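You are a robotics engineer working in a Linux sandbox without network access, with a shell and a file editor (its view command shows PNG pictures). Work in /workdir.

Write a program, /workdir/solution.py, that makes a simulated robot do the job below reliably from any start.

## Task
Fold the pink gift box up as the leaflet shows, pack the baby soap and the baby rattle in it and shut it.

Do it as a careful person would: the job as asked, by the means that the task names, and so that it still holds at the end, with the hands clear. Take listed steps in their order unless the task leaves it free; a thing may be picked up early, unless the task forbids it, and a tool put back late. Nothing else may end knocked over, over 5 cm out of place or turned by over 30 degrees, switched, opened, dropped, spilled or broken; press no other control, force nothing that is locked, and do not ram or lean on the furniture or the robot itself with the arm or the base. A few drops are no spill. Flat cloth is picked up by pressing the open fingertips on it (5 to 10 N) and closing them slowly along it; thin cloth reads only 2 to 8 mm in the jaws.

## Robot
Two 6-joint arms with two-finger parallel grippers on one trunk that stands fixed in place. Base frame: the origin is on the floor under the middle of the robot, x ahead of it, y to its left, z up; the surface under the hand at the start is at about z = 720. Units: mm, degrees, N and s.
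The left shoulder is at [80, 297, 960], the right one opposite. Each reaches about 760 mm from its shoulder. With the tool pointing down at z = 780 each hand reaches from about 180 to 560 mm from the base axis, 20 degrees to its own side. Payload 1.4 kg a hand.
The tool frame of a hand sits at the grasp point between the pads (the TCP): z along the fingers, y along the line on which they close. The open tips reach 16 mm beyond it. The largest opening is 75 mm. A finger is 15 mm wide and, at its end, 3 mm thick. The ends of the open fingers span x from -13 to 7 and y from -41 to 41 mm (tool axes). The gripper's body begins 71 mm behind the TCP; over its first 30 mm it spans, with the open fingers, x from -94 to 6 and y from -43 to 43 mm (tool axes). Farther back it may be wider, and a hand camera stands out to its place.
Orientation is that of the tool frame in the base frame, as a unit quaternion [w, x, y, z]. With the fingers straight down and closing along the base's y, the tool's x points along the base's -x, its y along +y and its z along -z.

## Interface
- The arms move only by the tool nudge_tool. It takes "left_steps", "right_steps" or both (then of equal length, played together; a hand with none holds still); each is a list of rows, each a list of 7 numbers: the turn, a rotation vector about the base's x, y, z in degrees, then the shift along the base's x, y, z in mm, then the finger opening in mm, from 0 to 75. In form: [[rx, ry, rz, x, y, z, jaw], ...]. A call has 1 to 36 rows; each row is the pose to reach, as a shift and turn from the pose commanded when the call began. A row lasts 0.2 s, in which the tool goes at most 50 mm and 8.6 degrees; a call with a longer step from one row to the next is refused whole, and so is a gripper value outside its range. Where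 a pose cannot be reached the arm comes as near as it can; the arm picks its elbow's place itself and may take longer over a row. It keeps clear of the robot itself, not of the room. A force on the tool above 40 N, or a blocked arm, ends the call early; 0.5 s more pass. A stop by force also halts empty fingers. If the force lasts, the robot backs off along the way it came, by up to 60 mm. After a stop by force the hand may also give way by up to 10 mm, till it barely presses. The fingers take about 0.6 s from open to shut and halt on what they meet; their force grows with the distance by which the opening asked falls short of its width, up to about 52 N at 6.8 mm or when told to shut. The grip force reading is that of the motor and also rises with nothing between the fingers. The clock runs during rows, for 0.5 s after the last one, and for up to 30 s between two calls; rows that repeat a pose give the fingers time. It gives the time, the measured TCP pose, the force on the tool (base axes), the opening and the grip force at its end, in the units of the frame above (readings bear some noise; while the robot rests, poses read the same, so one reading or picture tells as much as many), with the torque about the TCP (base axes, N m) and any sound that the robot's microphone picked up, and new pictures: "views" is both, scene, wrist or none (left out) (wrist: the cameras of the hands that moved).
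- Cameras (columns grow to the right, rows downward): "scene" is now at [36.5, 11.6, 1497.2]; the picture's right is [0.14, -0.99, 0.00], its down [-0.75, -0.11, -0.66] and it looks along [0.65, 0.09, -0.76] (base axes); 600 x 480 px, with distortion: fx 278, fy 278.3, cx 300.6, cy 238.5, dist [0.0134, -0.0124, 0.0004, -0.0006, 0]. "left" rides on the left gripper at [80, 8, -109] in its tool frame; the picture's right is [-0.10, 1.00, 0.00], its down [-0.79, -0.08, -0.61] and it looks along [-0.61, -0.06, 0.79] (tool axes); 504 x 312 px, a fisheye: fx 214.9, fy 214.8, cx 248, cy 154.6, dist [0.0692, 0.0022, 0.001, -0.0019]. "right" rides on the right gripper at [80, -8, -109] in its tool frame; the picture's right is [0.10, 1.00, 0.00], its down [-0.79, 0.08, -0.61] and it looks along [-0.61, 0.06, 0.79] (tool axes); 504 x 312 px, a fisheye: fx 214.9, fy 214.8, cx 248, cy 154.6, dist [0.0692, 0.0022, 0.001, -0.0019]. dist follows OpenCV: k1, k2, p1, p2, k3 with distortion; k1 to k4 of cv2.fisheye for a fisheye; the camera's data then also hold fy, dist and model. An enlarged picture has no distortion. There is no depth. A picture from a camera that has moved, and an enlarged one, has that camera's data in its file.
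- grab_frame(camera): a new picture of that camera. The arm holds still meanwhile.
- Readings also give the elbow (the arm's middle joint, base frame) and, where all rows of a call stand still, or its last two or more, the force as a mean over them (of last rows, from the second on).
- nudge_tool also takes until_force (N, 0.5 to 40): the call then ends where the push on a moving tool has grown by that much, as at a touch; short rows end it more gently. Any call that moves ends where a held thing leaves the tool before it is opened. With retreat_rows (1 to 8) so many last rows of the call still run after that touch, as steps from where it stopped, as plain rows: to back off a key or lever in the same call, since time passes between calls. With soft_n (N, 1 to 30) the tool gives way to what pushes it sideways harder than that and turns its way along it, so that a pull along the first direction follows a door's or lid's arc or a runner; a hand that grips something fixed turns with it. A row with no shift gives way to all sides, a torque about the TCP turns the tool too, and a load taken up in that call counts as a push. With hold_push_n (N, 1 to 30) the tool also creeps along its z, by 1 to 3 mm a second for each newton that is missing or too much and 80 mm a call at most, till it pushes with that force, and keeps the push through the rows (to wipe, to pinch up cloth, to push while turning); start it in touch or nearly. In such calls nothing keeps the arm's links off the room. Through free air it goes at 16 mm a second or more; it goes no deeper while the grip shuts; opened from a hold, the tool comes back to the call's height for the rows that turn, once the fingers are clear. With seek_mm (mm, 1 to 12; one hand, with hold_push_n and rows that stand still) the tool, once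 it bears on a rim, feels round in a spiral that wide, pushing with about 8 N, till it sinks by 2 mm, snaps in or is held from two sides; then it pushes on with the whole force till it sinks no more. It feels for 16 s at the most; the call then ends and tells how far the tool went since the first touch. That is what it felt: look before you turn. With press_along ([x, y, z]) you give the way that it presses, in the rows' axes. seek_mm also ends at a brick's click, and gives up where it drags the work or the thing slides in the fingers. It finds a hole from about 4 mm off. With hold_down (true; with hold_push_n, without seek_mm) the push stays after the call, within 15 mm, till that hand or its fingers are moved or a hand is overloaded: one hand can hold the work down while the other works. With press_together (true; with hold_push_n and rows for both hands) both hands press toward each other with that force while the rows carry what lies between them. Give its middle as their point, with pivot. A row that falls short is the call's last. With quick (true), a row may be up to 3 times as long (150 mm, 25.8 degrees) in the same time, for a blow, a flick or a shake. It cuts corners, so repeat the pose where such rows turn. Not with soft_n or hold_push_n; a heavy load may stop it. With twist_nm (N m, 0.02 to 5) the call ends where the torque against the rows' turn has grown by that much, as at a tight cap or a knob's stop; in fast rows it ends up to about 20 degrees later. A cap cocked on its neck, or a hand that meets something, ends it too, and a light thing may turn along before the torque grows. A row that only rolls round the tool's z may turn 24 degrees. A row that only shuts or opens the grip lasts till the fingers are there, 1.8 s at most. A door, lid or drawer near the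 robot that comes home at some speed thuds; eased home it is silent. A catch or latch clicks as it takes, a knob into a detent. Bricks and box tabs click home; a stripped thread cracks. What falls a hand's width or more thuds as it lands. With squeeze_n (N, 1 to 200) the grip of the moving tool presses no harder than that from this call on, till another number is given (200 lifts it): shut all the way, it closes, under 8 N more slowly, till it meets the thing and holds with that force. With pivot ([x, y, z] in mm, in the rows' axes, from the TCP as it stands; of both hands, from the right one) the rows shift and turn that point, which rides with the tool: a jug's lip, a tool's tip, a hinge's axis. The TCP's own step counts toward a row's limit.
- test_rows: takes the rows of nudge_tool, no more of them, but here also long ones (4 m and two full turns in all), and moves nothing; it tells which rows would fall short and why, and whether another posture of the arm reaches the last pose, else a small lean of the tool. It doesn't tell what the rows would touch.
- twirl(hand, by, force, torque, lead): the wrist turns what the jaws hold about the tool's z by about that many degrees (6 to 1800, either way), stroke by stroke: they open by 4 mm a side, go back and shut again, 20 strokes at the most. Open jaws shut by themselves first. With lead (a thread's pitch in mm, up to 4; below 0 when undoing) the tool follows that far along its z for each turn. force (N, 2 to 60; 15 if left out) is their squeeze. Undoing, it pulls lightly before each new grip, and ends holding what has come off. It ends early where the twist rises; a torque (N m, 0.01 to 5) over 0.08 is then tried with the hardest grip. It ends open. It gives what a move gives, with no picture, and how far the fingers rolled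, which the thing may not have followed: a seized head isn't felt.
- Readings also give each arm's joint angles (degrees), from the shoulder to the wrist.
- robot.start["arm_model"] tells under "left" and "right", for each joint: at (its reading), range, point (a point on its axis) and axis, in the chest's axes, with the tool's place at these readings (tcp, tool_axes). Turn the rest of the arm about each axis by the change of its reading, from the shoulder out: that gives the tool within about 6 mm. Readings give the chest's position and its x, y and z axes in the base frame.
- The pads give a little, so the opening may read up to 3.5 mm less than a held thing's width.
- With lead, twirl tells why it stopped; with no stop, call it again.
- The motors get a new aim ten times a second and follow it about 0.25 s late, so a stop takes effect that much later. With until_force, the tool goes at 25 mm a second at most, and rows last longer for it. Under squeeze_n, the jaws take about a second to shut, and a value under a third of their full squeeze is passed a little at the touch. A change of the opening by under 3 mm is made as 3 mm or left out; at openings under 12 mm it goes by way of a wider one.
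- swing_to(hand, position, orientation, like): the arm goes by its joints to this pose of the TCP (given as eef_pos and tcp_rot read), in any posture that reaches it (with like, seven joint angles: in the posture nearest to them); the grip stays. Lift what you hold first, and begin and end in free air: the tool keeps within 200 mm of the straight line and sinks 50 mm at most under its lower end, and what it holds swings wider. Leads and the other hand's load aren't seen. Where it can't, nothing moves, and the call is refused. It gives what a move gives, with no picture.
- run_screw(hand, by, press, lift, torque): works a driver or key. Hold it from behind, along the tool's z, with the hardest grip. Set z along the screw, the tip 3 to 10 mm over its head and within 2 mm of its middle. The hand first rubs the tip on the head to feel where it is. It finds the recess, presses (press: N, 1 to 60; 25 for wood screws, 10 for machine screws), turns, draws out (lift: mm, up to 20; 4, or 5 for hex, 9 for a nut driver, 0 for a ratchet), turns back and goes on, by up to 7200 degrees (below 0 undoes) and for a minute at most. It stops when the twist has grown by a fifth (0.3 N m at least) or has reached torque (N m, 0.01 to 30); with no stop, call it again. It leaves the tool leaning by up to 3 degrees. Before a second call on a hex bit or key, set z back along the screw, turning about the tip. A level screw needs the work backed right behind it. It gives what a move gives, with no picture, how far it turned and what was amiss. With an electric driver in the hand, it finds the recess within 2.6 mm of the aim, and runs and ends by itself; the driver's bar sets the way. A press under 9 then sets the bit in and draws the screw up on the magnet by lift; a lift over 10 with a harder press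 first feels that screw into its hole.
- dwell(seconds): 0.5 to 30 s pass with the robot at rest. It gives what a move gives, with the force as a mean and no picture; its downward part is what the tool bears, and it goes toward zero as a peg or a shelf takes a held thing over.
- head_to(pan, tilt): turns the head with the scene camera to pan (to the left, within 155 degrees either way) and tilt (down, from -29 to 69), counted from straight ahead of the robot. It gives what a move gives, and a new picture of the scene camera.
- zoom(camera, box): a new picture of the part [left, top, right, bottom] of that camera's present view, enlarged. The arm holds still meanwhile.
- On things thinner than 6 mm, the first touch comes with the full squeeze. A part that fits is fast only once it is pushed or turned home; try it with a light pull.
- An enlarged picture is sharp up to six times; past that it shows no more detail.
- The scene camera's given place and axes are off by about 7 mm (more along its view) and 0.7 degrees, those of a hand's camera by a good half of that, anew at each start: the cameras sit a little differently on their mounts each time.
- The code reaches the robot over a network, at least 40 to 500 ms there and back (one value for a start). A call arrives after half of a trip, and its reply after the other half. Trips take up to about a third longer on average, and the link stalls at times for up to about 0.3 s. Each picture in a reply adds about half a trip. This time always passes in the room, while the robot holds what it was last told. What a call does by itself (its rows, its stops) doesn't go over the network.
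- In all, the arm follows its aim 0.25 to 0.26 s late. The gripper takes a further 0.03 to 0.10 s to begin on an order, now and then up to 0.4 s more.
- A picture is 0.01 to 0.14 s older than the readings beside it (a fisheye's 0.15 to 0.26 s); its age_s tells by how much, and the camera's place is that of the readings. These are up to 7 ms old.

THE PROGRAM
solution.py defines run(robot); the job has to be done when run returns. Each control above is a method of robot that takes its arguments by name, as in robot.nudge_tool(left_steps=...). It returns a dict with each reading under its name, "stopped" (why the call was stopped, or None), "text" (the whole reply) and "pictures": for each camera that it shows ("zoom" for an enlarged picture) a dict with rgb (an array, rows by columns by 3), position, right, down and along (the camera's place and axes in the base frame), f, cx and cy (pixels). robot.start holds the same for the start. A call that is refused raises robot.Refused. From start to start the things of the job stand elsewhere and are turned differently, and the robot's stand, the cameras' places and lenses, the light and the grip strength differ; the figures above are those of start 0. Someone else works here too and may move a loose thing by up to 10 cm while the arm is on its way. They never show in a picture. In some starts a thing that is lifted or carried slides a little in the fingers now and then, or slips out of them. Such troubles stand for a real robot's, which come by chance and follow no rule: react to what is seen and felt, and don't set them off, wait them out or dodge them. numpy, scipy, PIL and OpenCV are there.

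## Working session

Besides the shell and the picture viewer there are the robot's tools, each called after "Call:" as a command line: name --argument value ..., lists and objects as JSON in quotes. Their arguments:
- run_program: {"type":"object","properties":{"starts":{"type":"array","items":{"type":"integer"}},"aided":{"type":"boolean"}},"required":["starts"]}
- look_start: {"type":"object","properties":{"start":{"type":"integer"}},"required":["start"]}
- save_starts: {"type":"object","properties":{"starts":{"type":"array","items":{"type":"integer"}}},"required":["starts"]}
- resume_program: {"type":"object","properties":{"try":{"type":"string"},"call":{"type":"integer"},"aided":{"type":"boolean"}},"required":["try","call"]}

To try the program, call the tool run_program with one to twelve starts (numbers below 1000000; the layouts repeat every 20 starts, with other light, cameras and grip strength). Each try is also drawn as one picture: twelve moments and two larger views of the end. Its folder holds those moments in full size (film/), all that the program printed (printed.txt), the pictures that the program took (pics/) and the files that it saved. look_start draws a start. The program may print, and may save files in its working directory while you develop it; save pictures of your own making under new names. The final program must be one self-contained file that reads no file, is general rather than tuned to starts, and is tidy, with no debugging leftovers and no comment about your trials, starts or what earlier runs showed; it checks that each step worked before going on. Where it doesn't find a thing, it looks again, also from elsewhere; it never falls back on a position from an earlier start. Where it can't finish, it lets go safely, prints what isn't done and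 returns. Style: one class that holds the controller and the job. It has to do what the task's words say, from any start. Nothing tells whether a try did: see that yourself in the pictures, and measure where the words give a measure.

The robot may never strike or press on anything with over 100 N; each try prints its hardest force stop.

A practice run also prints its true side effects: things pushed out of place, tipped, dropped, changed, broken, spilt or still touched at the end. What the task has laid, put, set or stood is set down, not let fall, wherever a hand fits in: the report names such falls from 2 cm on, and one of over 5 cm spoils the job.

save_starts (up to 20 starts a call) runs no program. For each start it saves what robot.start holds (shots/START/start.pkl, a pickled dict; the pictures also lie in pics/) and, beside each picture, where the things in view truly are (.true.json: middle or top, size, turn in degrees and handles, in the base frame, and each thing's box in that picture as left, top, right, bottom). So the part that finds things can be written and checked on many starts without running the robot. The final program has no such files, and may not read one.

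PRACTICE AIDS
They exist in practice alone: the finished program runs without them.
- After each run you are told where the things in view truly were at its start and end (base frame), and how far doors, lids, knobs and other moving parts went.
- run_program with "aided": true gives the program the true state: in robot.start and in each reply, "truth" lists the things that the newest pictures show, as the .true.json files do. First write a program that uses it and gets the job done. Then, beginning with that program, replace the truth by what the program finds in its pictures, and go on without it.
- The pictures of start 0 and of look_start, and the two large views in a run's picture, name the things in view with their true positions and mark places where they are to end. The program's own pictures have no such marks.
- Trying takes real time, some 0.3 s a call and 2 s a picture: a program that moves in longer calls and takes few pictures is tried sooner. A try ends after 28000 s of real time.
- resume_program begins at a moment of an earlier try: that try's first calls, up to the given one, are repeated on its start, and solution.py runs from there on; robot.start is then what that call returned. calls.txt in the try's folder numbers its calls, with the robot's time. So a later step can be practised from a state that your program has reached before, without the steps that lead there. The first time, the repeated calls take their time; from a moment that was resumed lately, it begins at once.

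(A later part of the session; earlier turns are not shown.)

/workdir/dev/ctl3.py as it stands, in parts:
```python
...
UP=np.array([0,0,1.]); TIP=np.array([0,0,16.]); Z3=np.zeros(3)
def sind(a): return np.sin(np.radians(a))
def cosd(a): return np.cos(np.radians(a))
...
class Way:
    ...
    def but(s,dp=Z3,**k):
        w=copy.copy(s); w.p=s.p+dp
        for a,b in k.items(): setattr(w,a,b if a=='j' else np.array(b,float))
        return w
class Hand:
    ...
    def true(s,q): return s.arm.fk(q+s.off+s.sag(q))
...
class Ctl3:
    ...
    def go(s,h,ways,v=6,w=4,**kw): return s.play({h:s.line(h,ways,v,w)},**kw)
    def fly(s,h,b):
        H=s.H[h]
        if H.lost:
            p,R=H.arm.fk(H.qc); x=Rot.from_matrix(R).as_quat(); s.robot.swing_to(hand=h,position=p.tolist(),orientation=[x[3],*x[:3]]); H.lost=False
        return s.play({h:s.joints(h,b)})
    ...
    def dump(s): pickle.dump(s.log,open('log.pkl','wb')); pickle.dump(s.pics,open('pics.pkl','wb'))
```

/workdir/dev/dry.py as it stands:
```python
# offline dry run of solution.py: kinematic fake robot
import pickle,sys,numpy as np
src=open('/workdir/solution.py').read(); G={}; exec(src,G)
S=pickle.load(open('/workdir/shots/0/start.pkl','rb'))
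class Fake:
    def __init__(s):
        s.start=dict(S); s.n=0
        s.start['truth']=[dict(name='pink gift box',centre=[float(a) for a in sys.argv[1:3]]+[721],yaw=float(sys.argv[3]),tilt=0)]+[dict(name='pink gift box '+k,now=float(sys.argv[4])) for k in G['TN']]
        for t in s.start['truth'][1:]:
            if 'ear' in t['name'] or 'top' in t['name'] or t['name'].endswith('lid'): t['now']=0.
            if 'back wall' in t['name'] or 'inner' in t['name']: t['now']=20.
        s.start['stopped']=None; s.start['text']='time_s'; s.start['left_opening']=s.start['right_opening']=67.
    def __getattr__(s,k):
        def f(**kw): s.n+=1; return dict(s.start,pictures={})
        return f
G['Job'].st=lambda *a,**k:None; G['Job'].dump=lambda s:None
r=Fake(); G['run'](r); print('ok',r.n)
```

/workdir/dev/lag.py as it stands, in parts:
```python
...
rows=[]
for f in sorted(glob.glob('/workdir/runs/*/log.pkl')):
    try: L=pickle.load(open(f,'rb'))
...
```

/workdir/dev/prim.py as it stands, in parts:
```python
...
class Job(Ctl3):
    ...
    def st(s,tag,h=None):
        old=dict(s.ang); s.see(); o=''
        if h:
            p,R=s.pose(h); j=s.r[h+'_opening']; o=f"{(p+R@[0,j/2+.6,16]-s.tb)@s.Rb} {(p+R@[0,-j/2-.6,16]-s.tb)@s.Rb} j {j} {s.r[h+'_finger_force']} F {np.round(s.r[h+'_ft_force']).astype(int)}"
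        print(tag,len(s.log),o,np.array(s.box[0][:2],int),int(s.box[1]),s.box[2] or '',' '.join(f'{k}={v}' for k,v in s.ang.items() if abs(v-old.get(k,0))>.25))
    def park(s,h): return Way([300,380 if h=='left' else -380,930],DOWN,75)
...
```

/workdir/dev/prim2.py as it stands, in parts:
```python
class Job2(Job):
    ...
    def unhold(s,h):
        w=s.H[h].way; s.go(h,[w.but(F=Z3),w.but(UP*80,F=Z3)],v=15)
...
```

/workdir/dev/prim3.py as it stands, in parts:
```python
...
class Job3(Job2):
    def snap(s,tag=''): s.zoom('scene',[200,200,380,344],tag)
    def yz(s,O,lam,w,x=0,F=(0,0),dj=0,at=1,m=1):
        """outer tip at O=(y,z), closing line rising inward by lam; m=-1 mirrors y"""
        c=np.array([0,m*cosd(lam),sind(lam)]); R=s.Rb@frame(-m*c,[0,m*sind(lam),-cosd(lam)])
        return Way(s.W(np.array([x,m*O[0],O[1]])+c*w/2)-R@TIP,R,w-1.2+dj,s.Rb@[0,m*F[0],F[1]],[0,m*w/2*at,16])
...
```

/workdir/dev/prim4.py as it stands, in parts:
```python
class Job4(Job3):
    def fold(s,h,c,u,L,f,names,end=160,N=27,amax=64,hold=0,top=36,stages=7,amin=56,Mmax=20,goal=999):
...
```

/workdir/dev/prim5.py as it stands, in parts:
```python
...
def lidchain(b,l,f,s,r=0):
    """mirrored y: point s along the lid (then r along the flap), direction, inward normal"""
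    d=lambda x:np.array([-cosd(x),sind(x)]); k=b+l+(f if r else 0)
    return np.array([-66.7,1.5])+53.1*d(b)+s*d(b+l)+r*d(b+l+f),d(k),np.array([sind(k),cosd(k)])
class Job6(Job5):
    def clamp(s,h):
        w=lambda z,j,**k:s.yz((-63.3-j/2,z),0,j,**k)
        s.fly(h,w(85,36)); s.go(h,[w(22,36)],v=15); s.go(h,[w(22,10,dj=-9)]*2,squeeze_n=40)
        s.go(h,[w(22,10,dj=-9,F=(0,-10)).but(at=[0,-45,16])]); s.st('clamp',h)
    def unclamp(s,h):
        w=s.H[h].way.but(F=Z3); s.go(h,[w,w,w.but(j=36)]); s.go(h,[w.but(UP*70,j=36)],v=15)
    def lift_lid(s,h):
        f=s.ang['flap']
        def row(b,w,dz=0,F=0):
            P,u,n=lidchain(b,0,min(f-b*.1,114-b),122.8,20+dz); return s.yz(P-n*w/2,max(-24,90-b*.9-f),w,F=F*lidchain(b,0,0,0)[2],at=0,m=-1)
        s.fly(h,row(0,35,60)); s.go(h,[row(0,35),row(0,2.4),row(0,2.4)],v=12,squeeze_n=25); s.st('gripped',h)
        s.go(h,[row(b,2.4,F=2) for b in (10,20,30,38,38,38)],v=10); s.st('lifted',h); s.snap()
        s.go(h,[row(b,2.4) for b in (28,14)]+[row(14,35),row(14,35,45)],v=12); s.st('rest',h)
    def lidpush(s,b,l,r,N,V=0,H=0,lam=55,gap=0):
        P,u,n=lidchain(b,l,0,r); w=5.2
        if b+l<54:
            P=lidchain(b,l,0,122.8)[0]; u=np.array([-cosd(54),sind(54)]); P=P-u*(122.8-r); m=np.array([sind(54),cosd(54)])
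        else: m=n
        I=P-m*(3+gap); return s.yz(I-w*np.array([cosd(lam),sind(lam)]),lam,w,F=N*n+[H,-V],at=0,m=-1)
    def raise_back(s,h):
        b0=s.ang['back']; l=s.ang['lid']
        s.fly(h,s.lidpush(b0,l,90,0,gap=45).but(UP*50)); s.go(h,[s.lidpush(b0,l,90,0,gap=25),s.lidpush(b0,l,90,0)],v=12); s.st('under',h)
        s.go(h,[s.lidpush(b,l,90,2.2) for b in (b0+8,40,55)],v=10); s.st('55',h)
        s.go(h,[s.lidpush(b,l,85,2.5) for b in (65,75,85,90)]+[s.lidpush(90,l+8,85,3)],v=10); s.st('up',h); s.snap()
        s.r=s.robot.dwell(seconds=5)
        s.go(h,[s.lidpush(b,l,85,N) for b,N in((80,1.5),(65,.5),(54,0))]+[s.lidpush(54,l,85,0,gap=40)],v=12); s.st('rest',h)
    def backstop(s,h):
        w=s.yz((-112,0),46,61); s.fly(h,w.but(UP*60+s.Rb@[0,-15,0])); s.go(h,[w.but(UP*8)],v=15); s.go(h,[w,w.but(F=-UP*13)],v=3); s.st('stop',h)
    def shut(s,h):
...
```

```bash
cd /workdir && grep -n "" runs/032_start0/calls.txt | sed -n '105,150p' | cut -c1-160; ls runs/031_start0/pics | tail -8; ls runs/031_start0/film
```

```text
105:105 316.7 s nudge_tool
106:106 319.0 s nudge_tool
107:107 321.7 s nudge_tool
108:108 321.9 s zoom
109:109 322.9 s swing_to
110:110 323.8 s swing_to
111:111 323.9 s grab_frame
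112:112 329.9 s nudge_tool
113:113 331.6 s nudge_tool
114:114 334.2 s nudge_tool
115:115 336.8 s nudge_tool
116:116 338.5 s nudge_tool
117:117 340.6 s nudge_tool
118:118 343.3 s nudge_tool
119:119 343.4 s zoom
120:120 347.4 s nudge_tool
121:121 347.6 s zoom
122:122 349.6 s nudge_tool
123:123 351.1 s nudge_tool
124:124 352.5 s nudge_tool
125:125 352.7 s zoom
126:126 354.3 s nudge_tool
127:127 358.0 s nudge_tool
128:128 358.2 s zoom
129:129 359.5 s nudge_tool
130:130 364.1 s nudge_tool
131:131 366.1 s nudge_tool
132:132 368.4 s nudge_tool
133:133 370.5 s nudge_tool
134:134 371.8 s nudge_tool
135:135 373.2 s nudge_tool
136:136 375.0 s nudge_tool
137:137 376.1 s nudge_tool
138:138 377.1 s nudge_tool
139:139 379.0 s nudge_tool
140:140 381.9 s nudge_tool
141:141 382.8 s swing_to
142:142 388.7 s nudge_tool
143:143 389.6 s swing_to
144:144 392.3 s nudge_tool
145:145 392.4 s zoom
146:146 395.8 s nudge_tool
147:147 397.3 s nudge_tool
148:148 400.0 s nudge_tool
149:149 401.5 s nudge_tool
150:150 404.2 s nudge_tool
156_zoom.json
156_zoom.png
159_zoom.json
159_zoom.png
167_zoom.json
167_zoom.png
171_zoom.json
171_zoom.png
00_0s.png
01_14s.png
02_40s.png
03_65s.png
04_84s.png
05_117s.png
06_139s.png
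07_181s.png
08_216s.png
09_261s.png
10_328s.png
11_376s.png
```

```bash
cd /workdir
cat > dev/mkres.py <<'E'
# python3 dev/mkres.py RUN CALL -> dev/res.py with the controller state at that call
import sys,glob,pickle,numpy as np
d=glob.glob(f'runs/{sys.argv[1]}_*')[0]; t=[float(l.split()[1]) for l in open(d+'/calls.txt') if l.split()[0]==sys.argv[2]][0]
L=pickle.load(open(d+'/log.pkl','rb')); c,r=min(L,key=lambda e:abs(e[1]['time_s']-t)); print(t,r['time_s'])
open('dev/res.py','w').write('RES='+repr({h:(c[h][0].tolist(),c[h][1].tolist(),r[h+'_opening']) for h in c})+'''
def resume(s):
    for h,(q,qc,j) in RES.items():
        H=s.H[h]; H.q=np.array(q); H.qc=np.array(qc); H.aim=(H.qc,j); H.way=Way(*H.true(H.q),j); H.lost=True
''')
E
python3 dev/mkres.py 032 131
cat > dev/e14.py <<'E'
def run(robot):
    s=Job6(robot)
    try: job(s,robot)
    finally: s.dump()
def job(s,robot):
    resume(s); h='left'; s.st('start',h)
    def two(I,zo,F,dj=0):
        d=np.array(I)-(-68.2,zo); return s.yz((-68.2,zo),np.degrees(np.arctan2(d[1],d[0])),np.linalg.norm(d),F=F,dj=dj,at=0)
    s.go(h,[two((-27,43),34,(3,-5)),two((-30,26),26,(3,-6))]); s.st('135',h)
    s.go(h,[two((-34,20),20,(3,-3))]*2); s.st('150',h)
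    s.go(h,[two((-45,20),20,(2,0))]*2); s.st('160',h)
    for P,F in ((12,16),(16,24),(20,30)):
        s.go(h,[two((-58,22),22,(1,0),-9)]*5,squeeze_n=P); s.st(('180',P),h)
        s.go(h,[two((-58,18),18,(1,-F*.6),-9)]*2); s.st('down',h)
        s.go(h,[two((-58,14),14,(1,-F),-9)]*2); s.st('down',h)
        s.go(h,[two((-58,12),12,(1,0),-9)]*2); s.st('unload',h)
        s.go(h,[two((-53,10),10,(0,0),4)]*2); s.st('open',h)
        s.go(h,[two((-53,22),22,(0,0),4)]*2); s.st('up',h)
    s.go(h,[two((-53,10),10,(0,0),4).but(UP*80)],v=15); s.st('away',h)
E
./b.sh dev/base.py dev/st0.py dev/ctl3.py dev/aid.py dev/prim.py dev/prim2.py dev/prim3.py dev/prim4.py dev/prim5.py dev/res.py dev/e14.py; python3 dev/dry.py 372 44 178 100 2>&1 | tail -8
```

```text
366.1 366.1
ok 22
```

Call:
resume_program --try "032_start0" --call 131 --aided true

```text
start 0: the program ran to its end; ended at 403 s after 23 calls; force stops 0; side effects: gift box is still touched; picture: runs/033_start0/film.png
truly, at the start (base frame, mm): pink gift box middle [429.0, 115.0, 721.0], turned 178.0 degrees; baby soap middle [547.0, 313.0, 729.0], turned 113.0 degrees; pink gift box inside top [429.0, 113.0, 723.0], turned 178.0 degrees; baby rattle middle [533.0, -309.0, 729.0], turned 130.0 degrees; pink gift box inner wall middle [434.0, 268.0, 721.0], turned to -0.0 degrees (shut 90.0, open 0.0); pink gift box wall top middle [433.0, 238.0, 721.0], turned to -0.0 degrees (shut 90.0, open 0.0); pink gift box front wall middle [432.0, 208.0, 721.0], turned to -0.0 degrees (shut 90.0, open 0.0); pink gift box right front ear middle [319.0, 211.0, 721.0], turned to -0.0 degrees (shut 90.0, open 0.0); pink gift box left front ear middle [545.0, 204.0, 721.0], turned to -0.0 degrees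 (shut 90.0, open 0.0); pink gift box right side middle [316.0, 119.0, 721.0], turned to -0.0 degrees (shut 90.0, open 0.0); pink gift box left side middle [542.0, 112.0, 721.0], turned to -0.0 degrees (shut 90.0, open 0.0); pink gift box back wall middle [426.0, 22.0, 721.0], turned to -0.0 degrees (shut 90.0, open 0.0); pink gift box right back ear middle [313.0, 26.0, 721.0], turned to 0.0 degrees (shut 90.0, open 0.0); pink gift box left back ear middle [539.0, 19.0, 721.0], turned to 0.0 degrees (shut 90.0, open 0.0); pink gift box lid middle [423.0, -66.0, 721.0], turned to -0.0 degrees (shut 90.0, open 0.0); pink gift box right lid wing middle [321.0, -66.0, 721.0], turned to 0.0 degrees (shut 90.0, open 0.0)
truly, at the end (base frame, mm): pink gift box middle [373.0, 45.0, 721.0], turned 178.0 degrees; baby soap middle [547.0, 313.0, 729.0], turned 113.0 degrees; pink gift box inside top [373.0, 43.0, 723.0], turned 178.0 degrees; baby rattle middle [533.0, -309.0, 729.0], turned 130.0 degrees; pink gift box wall top middle [374.0, 108.0, 775.0], turned to 82.7 degrees (shut 90.0, open 0.0); pink gift box right back ear middle [314.0, -18.0, 748.0], turned to 88.4 degrees (shut 90.0, open 0.0); pink gift box back wall middle [370.0, -49.0, 721.0], turned to 0.0 degrees (shut 90.0, open 0.0); pink gift box left back ear middle [428.0, -22.0, 748.0], turned to 86.4 degrees (shut 90.0, open 0.0); pink gift box inner wall middle [374.0, 104.0, 749.0], turned to 96.5 degrees (shut 90.0, open 0.0); pink gift box front wall middle [374.0, 111.0, 748.0], turned to 89.5 degrees (shut 90.0, open 0.0); pink gift box right side middle [286.0, 47.0, 748.0], turned to 89.8 degrees (shut 90.0, open 0.0); pink gift box right front ear middle [317.0, 109.0, 748.0], turned to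 89.6 degrees (shut 90.0, open 0.0); pink gift box left front ear middle [431.0, 106.0, 748.0], turned to 89.6 degrees (shut 90.0, open 0.0); pink gift box left side middle [459.0, 42.0, 748.0], turned to 90.0 degrees (shut 90.0, open 0.0); pink gift box lid middle [368.0, -137.0, 721.0], turned to -0.0 degrees (shut 90.0, open 0.0); pink gift box right lid wing middle [266.0, -137.0, 722.0], turned to 0.1 degrees (shut 90.0, open 0.0)
truly, parts that move: pink gift box inner wall turns from 90 (shut) to 0 (open) degrees: -0 at the start, -0 to 99.5 on the way, 96.5 at the end; pink gift box wall top turns from 90 (shut) to 0 (open) degrees: -0 at the start, -0 to 97.9 on the way, 82.7 at the end; pink gift box front wall turns from 90 (shut) to 0 (open) degrees: -0 at the start, -0 to 90.5 on the way, 89.5 at the end; pink gift box right front ear turns from 90 (shut) to 0 (open) degrees: -0 at the start, -0 to 91.6 on the way, 89.6 at the end; pink gift box left front ear turns from 90 (shut) to 0 (open) degrees: -0 at the start, -0 to 90.3 on the way, 89.6 at the end; pink gift box right side turns from 90 (shut) to 0 (open) degrees: -0 at the start, -0 to 90 on the way, 89.8 at the end; pink gift box left side turns from 90 (shut) to 0 (open) degrees: -0 at the start, -0 to 90.2 on the way, 90 at the end; pink gift box back wall turns from 90 (shut) to 0 (open) degrees: -0 at the start, -0 to -0 on the way, 0 at the end
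 2] [372  44] 178  
135 1 [  0.8 -65.9  22.8] [  1.  -27.6  23.3] j 37.1 2.9 F [-4  4  5] [372  44] 178  top=96.9 inner=42.0 earFL=90.0 sideR=90.0 sideL=90.0
NOTE ['stopped in row 3 (left hand): the held thing left the tool; the commanded pose is now the measured one']
150 3 [  0.7 -66.4  18.6] [  0.6 -32.8  18.7] j 32.4 3.0 F [0 2 6] [372  44] 178  top=97.8 inner=49.7
160 4 [ -0.2 -66.7  18.6] [ -0.4 -42.9  18.8] j 22.6 19.1 F [ 3 -1  0] [372  44] 178  top=95.4 inner=64.5 front=89.1 earFR=89.6 earFL=89.6
('180', 12) 5 [ -1.  -69.2  18.5] [ -1.2 -45.4  18.8] j 22.6 8.0 F [ 5 -4 -2] [372  44] 178  inner=64.9
down 6 [ -0.5 -69.6  17.2] [ -0.8 -46.2  17.7] j 22.2 10.4 F [ 1  0 15] [372  44] 178  
down 7 [ -0.4 -69.6  16.3] [ -0.7 -45.4  17. ] j 23.0 12.2 F [-1 -1 22] [372  44] 178  
unload 8 [ -0.8 -68.7  15.5] [ -1.  -44.9  16.2] j 22.6 11.9 F [-1  1  8] [372  44] 178  top=95.0 inner=65.5
open 9 [ -0.3 -67.3  15.6] [ -0.5 -43.5  16.2] j 22.6 12.7 F [-5  4  6] [372  44] 178  inner=65.8
up 10 [  0.6 -67.6  16.5] [  0.5 -43.4  16.9] j 23.0 12.5 F [-3  1 -6] [372  44] 178  top=94.5 inner=66.2
('180', 16) 11 [ -1.3 -69.5  16.7] [ -1.5 -46.1  17.2] j 22.2 13.3 F [ 5 -3 -3] [372  44] 178  top=92.7 inner=68.7
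down 12 [ -1.2 -69.4  15.8] [ -1.4 -46.   16.4] j 22.2 12.2 F [-2  0 18] [372  44] 178  inner=69.1
down 13 [ -0.4 -69.   12.7] [ -0.6 -44.8  13.5] j 23.0 16.9 F [-1  0 27] [372  44] 178  top=92.2 inner=69.5
unload 14 [ -0.6 -68.1  12.5] [ -0.8 -44.3  13.2] j 22.6 16.0 F [-2  0  5] [372  44] 178  top=91.4 inner=70.6
open 15 [ -0.6 -67.5  12.5] [ -0.8 -43.7  13.1] j 22.6 14.8 F [-6  4  5] [372  44] 178  top=90.6 inner=71.7
up 16 [  0.1 -68.1  13.2] [ -0.  -44.7  13.6] j 22.2 12.5 F [ 2  0 -7] [372  44] 178  top=88.6 inner=74.6
('180', 20) 17 [ -0.3 -69.2  13.8] [ -0.4 -52.8  14. ] j 15.2 15.2 F [ 4 -1 -4] [372  44] 178  top=73.2 inner=98.6 front=89.3
NOTE ['heard: click, click']
down 18 [ -0.9 -68.6  11.9] [ -1.  -58.   11.9] j 9.4 17.3 F [-1  1 19] [372  44] 178  top=80.9 inner=99.5 front=89.9
down 19 [  2.1 -69.    3.1] [  2.  -58.8   3.2] j 9.0 16.5 F [ 1 -1 31] [372  44] 178  top=82.7 inner=97.7
unload 20 [  0.7 -67.9   3.9] [  0.6 -57.7   4. ] j 9.0 16.3 F [1 0 3] [373  44] 178  
open 21 [ -3.7 -68.1   6.8] [ -3.6 -49.    6.9] j 17.9 0.2 F [-4  2  2] [373  44] 178  inner=96.5 front=89.5
up 22 [  1.4 -69.6  21.7] [  1.4 -50.5  21.6] j 17.9 0.0 F [-1  1 -2] [373  45] 178  
away 23 [ -1.4 -71.1  89.1] [ -1.5 -52.   89. ] j 17.9 0.1 F [ 0  1 -2] [373  45] 178
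```

```bash
cd /workdir
tail -2 runs/033_start0/calls.txt; N=$(tail -1 runs/033_start0/calls.txt | cut -d' ' -f1); python3 dev/mkres.py 033 $N
cat > dev/e15.py <<'E'
def run(robot):
    s=Job6(robot)
    try: job(s,robot)
    finally: s.dump()
def job(s,robot):
    def rest(tag): s.fly('right',s.park('right')); s.fly('left',s.park('left')); s.snap(); s.st(tag)
    resume(s); s.st('start'); s.unhold('right'); rest('front')
    for sx,name in ((1,'wingR'),(-1,'wingL')): s.fold('right',(82*sx,195),(sx,0),45.3,-sx,[name],end=160,hold=5,amin=49,Mmax=10)
    s.fold('right',(0,242.6),(0,1),43.6,1,['flap'],goal=50); rest('wings')
    s.fold('right',(0,242.6),(0,1),43.6,1,['flap'],end=172,hold=8,amin=49,Mmax=12); rest('flap')
    s.clamp('left'); s.lift_lid('right'); s.raise_back('right'); s.unclamp('left')
    s.backstop('left'); s.shut('right'); s.unhold('left'); rest('end')
E
./b.sh dev/base.py dev/st0.py dev/ctl3.py dev/aid.py dev/prim.py dev/prim2.py dev/prim3.py dev/prim4.py dev/prim5.py dev/res.py dev/e15.py; python3 dev/dry.py 372 44 178 100 2>&1 | tail -8
```

```text
153 401.4 s nudge_tool
154 403.0 s nudge_tool
403.0 403.0
ok 85
```

Call:
resume_program --try "033_start0" --call 154 --aided true

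```text
start 0: the program crashed; ended at 690 s after 115 calls; force stops 0; side effects: gift box is still touched; gift box roll is still touched; gift box lid is still touched; gift box flap is still touched; picture: runs/034_start0/film.png
truly, at the start (base frame, mm): pink gift box middle [429.0, 115.0, 721.0], turned 178.0 degrees; baby soap middle [547.0, 313.0, 729.0], turned 113.0 degrees; pink gift box inside top [429.0, 113.0, 723.0], turned 178.0 degrees; baby rattle middle [533.0, -309.0, 729.0], turned 130.0 degrees; pink gift box inner wall middle [434.0, 268.0, 721.0], turned to -0.0 degrees (shut 90.0, open 0.0); pink gift box wall top middle [433.0, 238.0, 721.0], turned to -0.0 degrees (shut 90.0, open 0.0); pink gift box front wall middle [432.0, 208.0, 721.0], turned to -0.0 degrees (shut 90.0, open 0.0); pink gift box right front ear middle [319.0, 211.0, 721.0], turned to -0.0 degrees (shut 90.0, open 0.0); pink gift box left front ear middle [545.0, 204.0, 721.0], turned to -0.0 degrees (shut 90.0, open 0.0); pink gift box right side middle [316.0, 119.0, 721.0], turned to -0.0 degrees (shut 90.0, open 0.0); pink gift box left side middle [542.0, 112.0, 721.0], turned to -0.0 degrees (shut 90.0, open 0.0); pink gift box back wall middle [426.0, 22.0, 721.0], turned to -0.0 degrees (shut 90.0, open 0.0); pink gift box right back ear middle [313.0, 26.0, 721.0], turned to 0.0 degrees (shut 90.0, open 0.0); pink gift box left back ear middle [539.0, 19.0, 721.0], turned to 0.0 degrees (shut 90.0, open 0.0); pink gift box lid middle [423.0, -66.0, 721.0], turned to -0.0 degrees (shut 90.0, open 0.0); pink gift box right lid wing middle [321.0, -66.0, 721.0], turned to 0.0 degrees (shut 90.0, open 0.0)
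truly, at the end (base frame, mm): pink gift box middle [393.0, 185.0, 784.0], turned 170.0 degrees; baby soap middle [547.0, 313.0, 729.0], turned 113.0 degrees; pink gift box inside top [393.0, 182.0, 784.0], turned 170.0 degrees; baby rattle middle [533.0, -309.0, 729.0], turned 130.0 degrees; pink gift box lid flap middle [386.0, 129.0, 864.0], turned to -51.4 degrees (shut 90.0, open 0.0); pink gift box inner wall middle [397.0, 199.0, 848.0], turned to 94.2 degrees (shut 90.0, open 0.0); pink gift box front wall middle [398.0, 204.0, 853.0], turned to 89.5 degrees (shut 90.0, open 0.0); pink gift box wall top middle [395.0, 181.0, 867.0], turned to 85.0 degrees (shut 90.0, open 0.0); pink gift box right front ear middle [341.0, 211.0, 852.0], turned to 89.6 degrees (shut 90.0, open 0.0); pink gift box lid middle [382.0, 116.0, 788.0], turned to 113.3 degrees (shut 90.0, open 0.0); pink gift box right side middle [304.0, 179.0, 802.0], turned to 88.9 degrees (shut 90.0, open 0.0); pink gift box right lid wing middle [309.0, 147.0, 785.0], turned to 106.6 degrees (shut 90.0, open 0.0); pink gift box right back ear middle [304.0, 157.0, 775.0], turned to 172.0 degrees (shut 90.0, open 0.0); pink gift box left side middle [476.0, 149.0, 798.0], turned to 88.9 degrees (shut 90.0, open 0.0); pink gift box back wall middle [381.0, 118.0, 731.0], turned to 51.8 degrees (shut 90.0, open 0.0); pink gift box left back ear middle [468.0, 129.0, 771.0], turned to 172.0 degrees (shut 90.0, open 0.0)
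truly, parts that move: pink gift box inner wall turns from 90 (shut) to 0 (open) degrees: -0 at the start, -0 to 99.5 on the way, 94.2 at the end; pink gift box wall top turns from 90 (shut) to 0 (open) degrees: -0 at the start, -0 to 97.9 on the way, 85 at the end; pink gift box front wall turns from 90 (shut) to 0 (open) degrees: -0 at the start, -0 to 90.5 on the way, 89.5 at the end; pink gift box right front ear turns from 90 (shut) to 0 (open) degrees: -0 at the start, -0 to 89.9 on the way, 89.6 at the end; pink gift box left front ear turns from 90 (shut) to 0 (open) degrees: -0 at the start, -0 to -0 on the way, -0 at the end; pink gift box right side turns from 90 (shut) to 0 (open) degrees: -0 at the start, -0 to 90 on the way, 88.9 at the end; pink gift box left side turns from 90 (shut) to 0 (open) degrees: -0 at the start, -0 to 90 on the way, 88.9 at the end; pink gift box back wall turns from 90 (shut) to 0 (open) degrees: -0 at the start, -0.1 to 91.1 on the way, 51.8 at the end
0.3 lid=89.3 flap=-66.9
NOTE ['stopped in row 6 (right hand): the held thing left the tool; the commanded pose is now the measured one']
('lid', 30) 88 [  3.4  32.5 106. ] [  3.3  35.6 102.5] j 3.5 3.0 F [-4 -4  3] [388 155] 169 17 earBR=164.9 back=29.4 earBL=163.0 lid=119.0 wingR=109.4 wingL=112.5 flap=-87.0
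('lid', 50) 89 [ 3.9 16.5 93.6] [ 3.8 19.9 90.4] j 3.5 3.6 F [-4 -6  5] [388 155] 169 17 earBR=172.0 back=32.7 earBL=172.0 sideR=89.0 sideL=89.3 lid=125.8 wingR=105.5 wingL=107.3 flap=-92.2
('lid', 68) 90 [ 3.9  9.4 90.3] [ 3.9 13.  87.3] j 3.5 2.7 F [-6 -9 10] [388 155] 169 17 back=35.9 sideL=88.9 lid=126.7 wingR=115.0 wingL=115.2 flap=-92.7
('lid', 82) 91 [ 5.3  7.5 89. ] [ 5.3 11.3 86.2] j 3.5 3.3 F [ -7 -13  15] [388 155] 170 17 back=36.7 wingR=116.6 wingL=116.6 flap=-91.1 earFR=89.9
('lid', 90) 92 [ 4.5  6.9 88.9] [ 4.5 10.8 86.2] j 3.5 3.1 F [ -6 -13  17] [388 155] 170 16 back=37.4 lid=126.5 wingR=118.3 wingL=118.8 flap=-89.8
press 93 [ 6.4  5.8 84.2] [ 6.4  9.4 81.8] j 3.1 1.4 F [ -4 -10  27] [388 155] 170 16 back=38.0 wingR=125.0 wingL=125.5 flap=-90.8
off 94 [  1.8  13.8 115.2] [  1.7  17.9 112.9] j 3.5 3.4 F [-2 -1 -3] [387 155] 169 16 earBR=170.7 back=49.0 front=89.9 lid=105.5 wingR=100.4 wingL=102.6 flap=-74.6
Traceback (most recent call last):
  File "solution.py", line 453, in run
    try: job(s,robot)
         ~~~^^^^^^^^^
  File "solution.py", line 462, in job
    s.backstop('left'); s.shut('right'); s.unhold('left'); rest('end')
                                                           ~~~~^^^^^^^
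  File "solution.py", line 456, in rest
    def rest(tag): s.fly('right',s.park('right')); s.fly('left',s.park('left')); s.snap(); s.st(tag)
                   ~~~~~^^^^^^^^^^^^^^^^^^^^^^^^^
  File "solution.py", line 175, in fly
    p,R=H.arm.fk(H.qc); x=Rot.from_matrix(R).as_quat(); s.robot.swing_to(hand=h,position=p.tolist(),orientation=[x[3],*x[:3]]); H.lost=False
                                                        ~~~~~~~~~~~~~~~~^^^^^^^^^^^^^^^^^^^^^^^^^^^^^^^^^^^^^^^^^^^^^^^^^^^^^^
Refused: it found no way there; nothing moved
```

```bash
cd /workdir; cut -c1-250 runs/034_start0/printed.txt | sed -n '1,62p'; python3 dev/mont.py 034 4 400
```

```text
start 0  [373  45] 178  
front 3  [373  45] 178  
sq 7 [125.4 201.8  -0.6] [ 60.7 201.5   1.5] j 63.6 0.0 F [-3  0 30] [372  45] 178  
('  phi', 36) 8 [113.3 197.   35.9] [ 71.7 198.1   4.9] j 50.7 4.3 F [-3 -1 24] [373  45] 179  wingR=49.4
open 9 [135.5 191.8  22.7] [ 60.  191.6  13. ] j 74.9 0.1 F [ 0 -1 -2] [373  45] 179  wingR=22.2
sq 12 [123.2 202.3   0.7] [ 56.6 202.6   2.8] j 65.5 11.3 F [-4  0 29] [372  45] 179  
('  phi', 36) 13 [ 94.4 200.1  30.1] [ 57.7 200.5   4.3] j 43.7 0.0 F [-5 -2 24] [372  45] 179  wingR=92.4
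on 14 [ 75.  201.2  17.4] [ 57.9 201.1   5. ] j 19.9 0.0 F [-5  0 27] [372  45] 179  wingR=125.1
open 15 [127.9 195.2  21.7] [ 52.3 195.4  12.5] j 74.9 0.0 F [ 0  0 -3] [372  45] 179  wingR=62.8
flat 18 [ 67.3 199.9  29.4] [ 37.4 200.4   4.9] j 37.4 0.1 F [-6 -2 25] [372  45] 179  wingR=125.8
('over', 160) 19 [ 60.3 200.6  14.3] [ 39.4 200.4   3.9] j 22.2 0.0 F [ 0  1 25] [372  45] 179  wingR=157.2
held 19 [ 59.8 200.   14.7] [ 38.8 199.8   4.3] j 22.2 0.0 F [ 0  2 25] [372  45] 179  
rest 20 [106.6 193.6  11.4] [ 30.5 193.7  11.9] j 74.9 0.0 F [-1  0 -2] [372  45] 179  wingR=92.5
sq 25 [-52.5 195.9   2.1] [-126.2  196.3   -0.5] j 72.5 13.7 F [ 3  0 24] [372  45] 179  wingL=0.9
('  phi', 36) 26 [-59.  197.7   3.2] [-106.6  197.2   37.3] j 57.3 3.6 F [ 6  0 13] [371  45] 178  wingL=56.3
open 27 [-57.5 196.5  10.3] [-132.9  196.    21.1] j 74.9 0.0 F [ 1  0 -2] [371  46] 178  wingL=25.9
flat 30 [-78.4 196.    9.5] [-100.   195.5   26.2] j 26.1 17.4 F [ 3 -1 28] [360  51] 176  wingL=78.3
rest 31 [-61.3 195.8   7.2] [-137.4  193.1    6.7] j 74.9 0.2 F [ 0 -1 -2] [355  54] 174  wingL=36.4
flat 34 [-40.4 201.7   1.1] [-63.7 200.9  16.9] j 26.9 0.1 F [ 0  0 31] [355  54] 174  wingL=133.9
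rest 35 [-45.2 196.4   7.3] [-120.9  195.8    6.2] j 74.5 0.1 F [-1  0 -3] [355  54] 174  wingL=69.3
flat 38 [-19.6 202.4   1.8] [-53.8 201.   27.1] j 41.3 0.0 F [-2  0 32] [356  54] 174  wingL=134.1
('over', 160) 39 [-23.  201.2   3.8] [-47.2 200.9  14.9] j 25.4 0.1 F [ 0 -1 26] [356  54] 174  wingL=161.9
held 39 [-22.  201.3   3.4] [-46.2 201.1  14.4] j 25.4 0.1 F [-1 -1 26] [356  54] 174  
rest 40 [-27.3 194.7   8.8] [-103.4  194.2    8.1] j 74.9 0.0 F [ 0  0 -2] [356  54] 174  wingL=95.6
sq 45 [  4.8 216.    1.6] [  5.  287.4  -0.2] j 70.2 13.3 F [-2 -4 30] [356  53] 174  
('  phi', 36) 46 [  4.7 227.6   5.3] [  3.6 269.8  38.6] j 52.6 5.0 F [-6 -3 23] [362  56] 173  wingL=97.6 flap=54.6
open 47 [ -6.7 215.6  11.2] [ -8.1 291.   21.4] j 74.9 0.1 F [ 0  0 -2] [362  57] 172  wingL=95.1 flap=26.1
flat 50 [  7.2 217.    5.5] [  6.3 237.3  20.8] j 24.2 0.1 F [-4 -3 28] [362  57] 172  flap=119.5
rest 51 [ -2.9 210.   13.3] [ -3.2 286.1  13.3] j 74.9 0.1 F [ 0  1 -2] [362  57] 172  flap=60.0
wings 54  [362  57] 172  
flat 58 [  3.6 194.3   5.3] [  2.5 224.3  28.4] j 36.7 0.0 F [-4 -2 29] [362  57] 172  flap=129.1
('over', 172) 59 [  2.5 196.1   2.8] [  2.7 214.8   6.5] j 17.9 1.1 F [ 2  1 24] [362  57] 172  flap=172.0
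held 59 [  2.2 195.5   3.4] [  2.2 214.3   7. ] j 17.9 1.9 F [ 2  3 24] [362  57] 172  
rest 60 [ -1.7 192.2  11.4] [ -1.7 268.3  10.9] j 74.9 0.1 F [ 0  0 -2] [362  57] 172  flap=103.0
flap 63  [362  57] 172  
clamp 67 [  2.  -67.6  18.2] [  2.  -57.4  18.2] j 9.0 37.1 F [ 1  0 12] [361  56] 172  top=83.5 inner=97.0 front=89.8
gripped 69 [  3.4 238.9  17.1] [  3.3 242.3  17.9] j 2.3 27.5 F [1 2 4] [361  56] 172  flap=102.6
lifted 70 [  3.  194.  128.8] [  2.9 197.2 130.1] j 2.3 27.6 F [-5 -6 -1] [362  56] 172 1 top=84.2 back=30.8 inner=96.4 front=90.4 lid=10.8 flap=70.7
rest 71 [ -2.5 192.8  95.5] [ -2.5 224.6 109.4] j 33.5 0.1 F [ 0 -1 -2] [361  56] 172  back=7.3 front=89.9 lid=-0.7 flap=94.8
NOTE ['stopped in row 15 (right hand): the held thing left the tool; the commanded pose is now the measured one']
under 74 [  3.3 240.3   4.5] [  3.5 243.1   0.3] j 3.9 2.8 F [ -3 -12   6] [363  63] 172  back=3.8 front=90.4 lid=-4.7 flap=34.3
55 75 [  4.  166.1 120.3] [  3.9 170.5 113.9] j 6.6 16.3 F [-5 -7  0] [366  73] 172  top=85.1 back=50.0 earBL=87.2 inner=95.4 lid=-2.4 flap=-10.2
up 76 [  5.8  52.2 170.2] [  5.9  63.1 152.2] j 19.9 26.4 F [-6 -9 11] [366  73] 172  earBR=107.4 back=91.1 earBL=107.2 lid=0.2 flap=-76.2
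NOTE ['stopped in row 1 (right hand): the held thing left the tool; the commanded pose is now the measured one']
rest 78 [ -0.9 186.4  94.9] [ -0.9 189.5  89.9] j 4.7 3.7 F [ 1 -4  5] [366  73] 172  earBR=88.6 back=-0.0 earBL=86.5 lid=52.9 flap=-24.5
NOTE ['stopped in row 5 (right hand): the held thing left the tool; the commanded pose is now the measured one']
stop 84 [ 14.4 -88.1   2.9] [ 11.8 -47.6  48.3] j 59.7 0.2 F [-4  2 17] [373  88] 170  top=84.8 earBR=88.1 back=12.4 earBL=86.1 inner=94.4 front=89.5 lid=27.2 flap=-9.9
up 86 [  3.2 112.9 120.2] [  3.2 118.1 112.3] j 8.2 27.4 F [ -7 -12  11] [388 154] 169 17 earBR=88.8 back=16.7 earBL=88.7 front=90.3 lid=89.3 flap=-66.9
NOTE ['stopped in row 6 (right hand): the held thing left the tool; the commanded pose is now the measured one']
('lid', 30) 88 [  3.4  32.5 106. ] [  3.3  35.6 102.5] j 3.5 3.0 F [-4 -4  3] [388 155] 169 17 earBR=164.9 back=29.4 earBL=163.0 lid=119.0 wingR=109.4 wingL=112.5 flap=-87.0
('lid', 50) 89 [ 3.9 16.5 93.6] [ 3.8 19.9 90.4] j 3.5 3.6 F [-4 -6  5] [388 155] 169 17 earBR=172.0 back=32.7 earBL=172.0 sideR=89.0 sideL=89.3 lid=125.8 wingR=105.5 wingL=107.3 flap=-92.2
('lid', 68) 90 [ 3.9  9.4 90.3] [ 3.9 13.  87.3] j 3.5 2.7 F [-6 -9 10] [388 155] 169 17 back=35.9 sideL=88.9 lid=126.7 wingR=115.0 wingL=115.2 flap=-92.7
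('lid', 82) 91 [ 5.3  7.5 89. ] [ 5.3 11.3 86.2] j 3.5 3.3 F [ -7 -13  15] [388 155] 170 17 back=36.7 wingR=116.6 wingL=116.6 flap=-91.1 earFR=89.9
('lid', 90) 92 [ 4.5  6.9 88.9] [ 4.5 10.8 86.2] j 3.5 3.1 F [ -6 -13  17] [388 155] 170 16 back=37.4 lid=126.5 wingR=118.3 wingL=118.8 flap=-89.8
press 93 [ 6.4  5.8 84.2] [ 6.4  9.4 81.8] j 3.1 1.4 F [ -4 -10  27] [388 155] 170 16 back=38.0 wingR=125.0 wingL=125.5 flap=-90.8
off 94 [  1.8  13.8 115.2] [  1.7  17.9 112.9] j 3.5 3.4 F [-2 -1 -3] [387 155] 169 16 earBR=170.7 back=49.0 front=89.9 lid=105.5 wingR=100.4 wingL=102.6 flap=-74.6
Traceback (most recent call last):
  File "solution.py", line 453, in run
/workdir/runs/034_start0 12
```

View /workdir/pics/m.png

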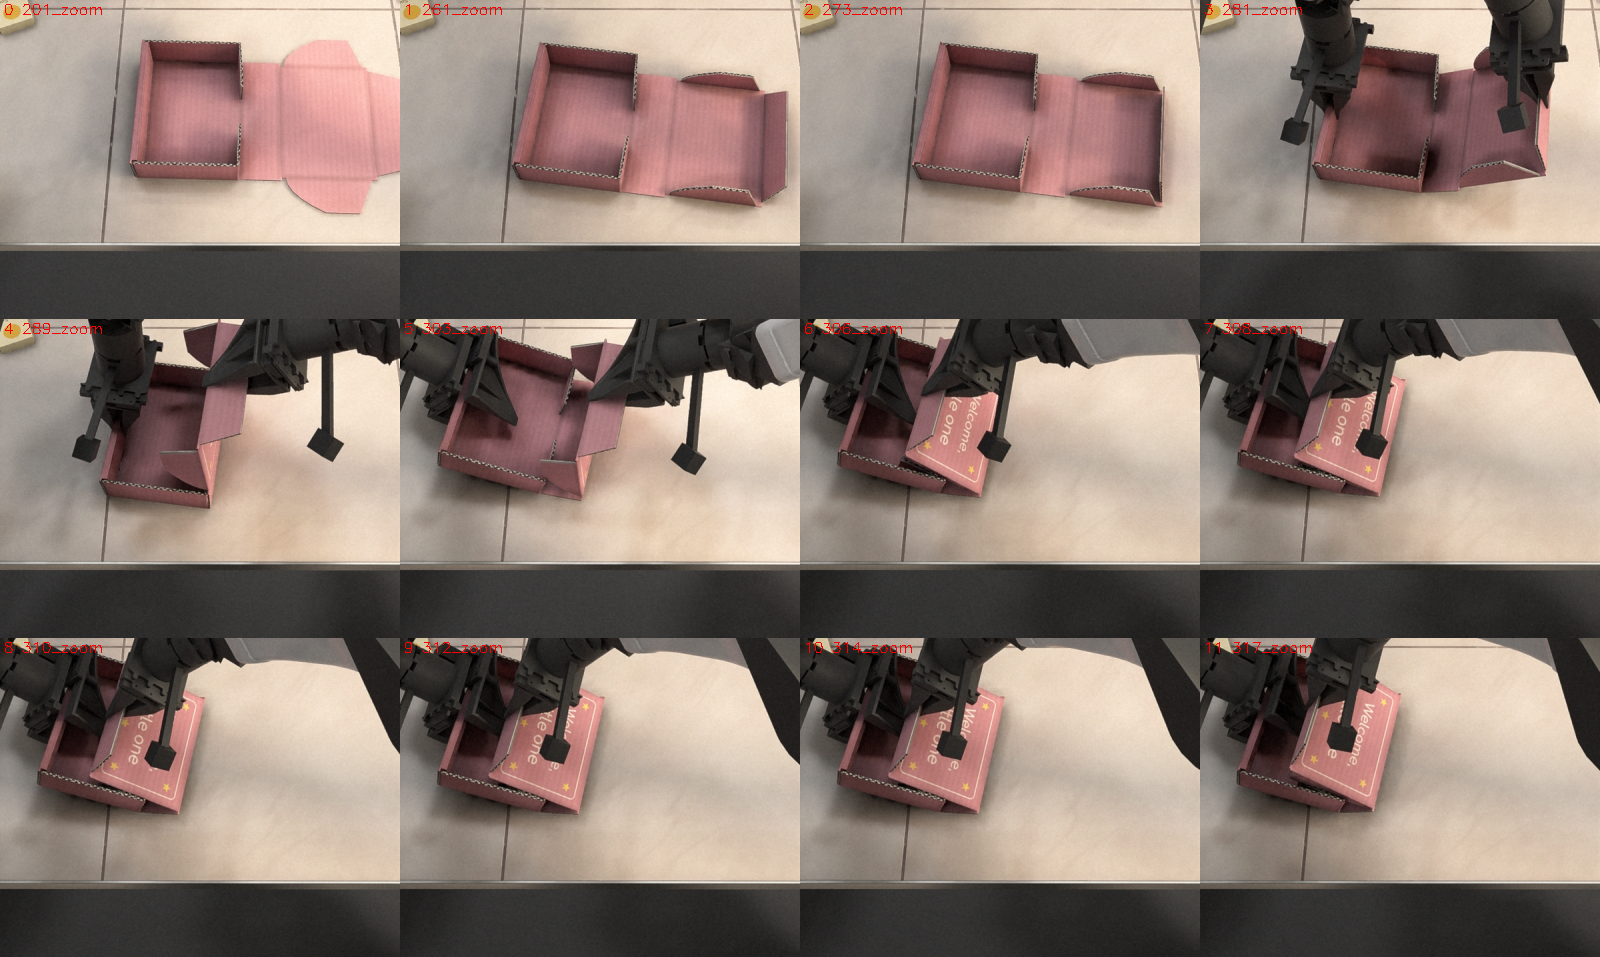

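```bash
cd /workdir
python3 - <<'E'
import pickle
L=pickle.load(open('runs/034_start0/log.pkl','rb'))
print(L[62][1]['time_s'],L[66][1]['time_s'])
E
grep -n "zoom" runs/034_start0/calls.txt | tail -12
cat > dev/prim6.py <<'E'
class Job7(Job6):
    def lift_lid(s,h):
        f=s.ang['flap']
        def row(b,w,dz=0,F=0):
            P,u,n=lidchain(b,0,min(f-b*.1,128-b),122.8,20+dz); return s.yz(P-n*w/2,max(-38,90-b*.9-f),w,F=F*lidchain(b,0,0,0)[2],at=0,m=-1)
        s.fly(h,row(0,35,60)); s.go(h,[row(0,35),row(0,2.4),row(0,2.4)],v=12,squeeze_n=25); s.st('gripped',h)
        s.go(h,[row(b,2.4,F=1.2) for b in (10,20,30,38,38,38,38,38)],v=10); s.st('lifted',h); s.snap()
        s.go(h,[row(b,2.4) for b in (28,14)]+[row(14,35),row(14,35,45)],v=12); s.st('rest',h)
        s.go(h,[s.yz((-290,120),10,5.2,m=-1)],v=20)
    def wedge(s,b,l,lap,N,gap=0,lam=55):
        u=np.array([-cosd(54),sind(54)]); m=np.array([sind(54),cosd(54)]); w=5.2
        I=lidchain(b,l,0,122.8)[0]-u*lap-m*3+[-gap,0]; I[1]=max(I[1],8.5)
        return s.yz(I-w*np.array([cosd(lam),sind(lam)]),lam,w,F=N*m,at=0,m=-1)
    def raise_back(s,h):
        b0=s.ang['back']; l=s.ang['lid']
        s.fly(h,s.wedge(b0,l,16,0,gap=45).but(UP*50)); s.go(h,[s.wedge(b0,l,16,0,gap=25),s.wedge(b0,l,16,0)],v=8); s.st('under',h)
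        s.go(h,[s.wedge(b,l,lap,N) for b,lap,N in ((b0+6,20,1),(b0+14,26,1.4),(40,33,1.6),(54,33,1.8))],v=8); s.st('55',h)
        s.go(h,[s.lidpush(b,l,85,2.2) for b in (65,75,85,90)]+[s.lidpush(90,l+8,85,2.6)],v=10); s.st('up',h); s.snap()
        s.r=s.robot.dwell(seconds=5)
        s.go(h,[s.lidpush(b,l,85,N) for b,N in((80,1.5),(65,.5),(54,0))]+[s.lidpush(54,l,85,0,gap=40)],v=12); s.st('rest',h)
E
cat > dev/e16.py <<'E'
def run(robot):
    s=Job7(robot)
    try: job(s,robot)
    finally: s.dump()
def job(s,robot):
    def rest(tag): s.fly('right',s.park('right')); s.fly('left',s.park('left')); s.snap(); s.st(tag)
    resume(s); s.st('start')
    s.clamp('left'); s.lift_lid('right'); s.raise_back('right'); s.unclamp('left')
    s.backstop('left'); s.shut('right'); s.r=s.robot.dwell(seconds=5); s.st('wait'); s.unhold('left'); rest('end')
E
```

```text
603.6 611.6
160:160 415.9 s zoom
214:214 571.0 s zoom
225:225 603.8 s zoom
233:233 622.8 s zoom
240:240 641.4 s zoom
253:253 670.8 s zoom
256:256 675.9 s zoom
258:258 677.6 s zoom
260:260 679.4 s zoom
262:262 681.1 s zoom
264:264 682.4 s zoom
267:267 687.3 s zoom
```

```bash
cd /workdir && python3 dev/mkres.py 034 225 && ./b.sh dev/base.py dev/st0.py dev/ctl3.py dev/aid.py dev/prim.py dev/prim2.py dev/prim3.py dev/prim4.py dev/prim5.py dev/prim6.py dev/res.py dev/e16.py; python3 dev/dry.py 362 57 172 103 2>&1 | tail -8
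```

```text
603.8 603.6
              ~~~~~~~~^^^
  File "<string>", line 473, in run
  File "<string>", line 478, in job
  File "<string>", line 453, in lift_lid
  File "<string>", line 171, in go
  File "<string>", line 130, in line
  File "<string>", line 115, in solve
RuntimeError: unreachable right [ 336.5 -124.4  858.2] [ 39.   51.1  69.4  88.  114.8  53.7] 7.124623211144265
```

```bash
cd /workdir && sed -i 's/min(f-b\*.1,128-b)/min(f-b*.1,121-b)/; s/max(-38,90/max(-31,90/' dev/prim6.py && ./b.sh dev/base.py dev/st0.py dev/ctl3.py dev/aid.py dev/prim.py dev/prim2.py dev/prim3.py dev/prim4.py dev/prim5.py dev/prim6.py dev/res.py dev/e16.py; python3 dev/dry.py 362 57 172 103 2>&1 | tail -3
```

```text
ok 45
```

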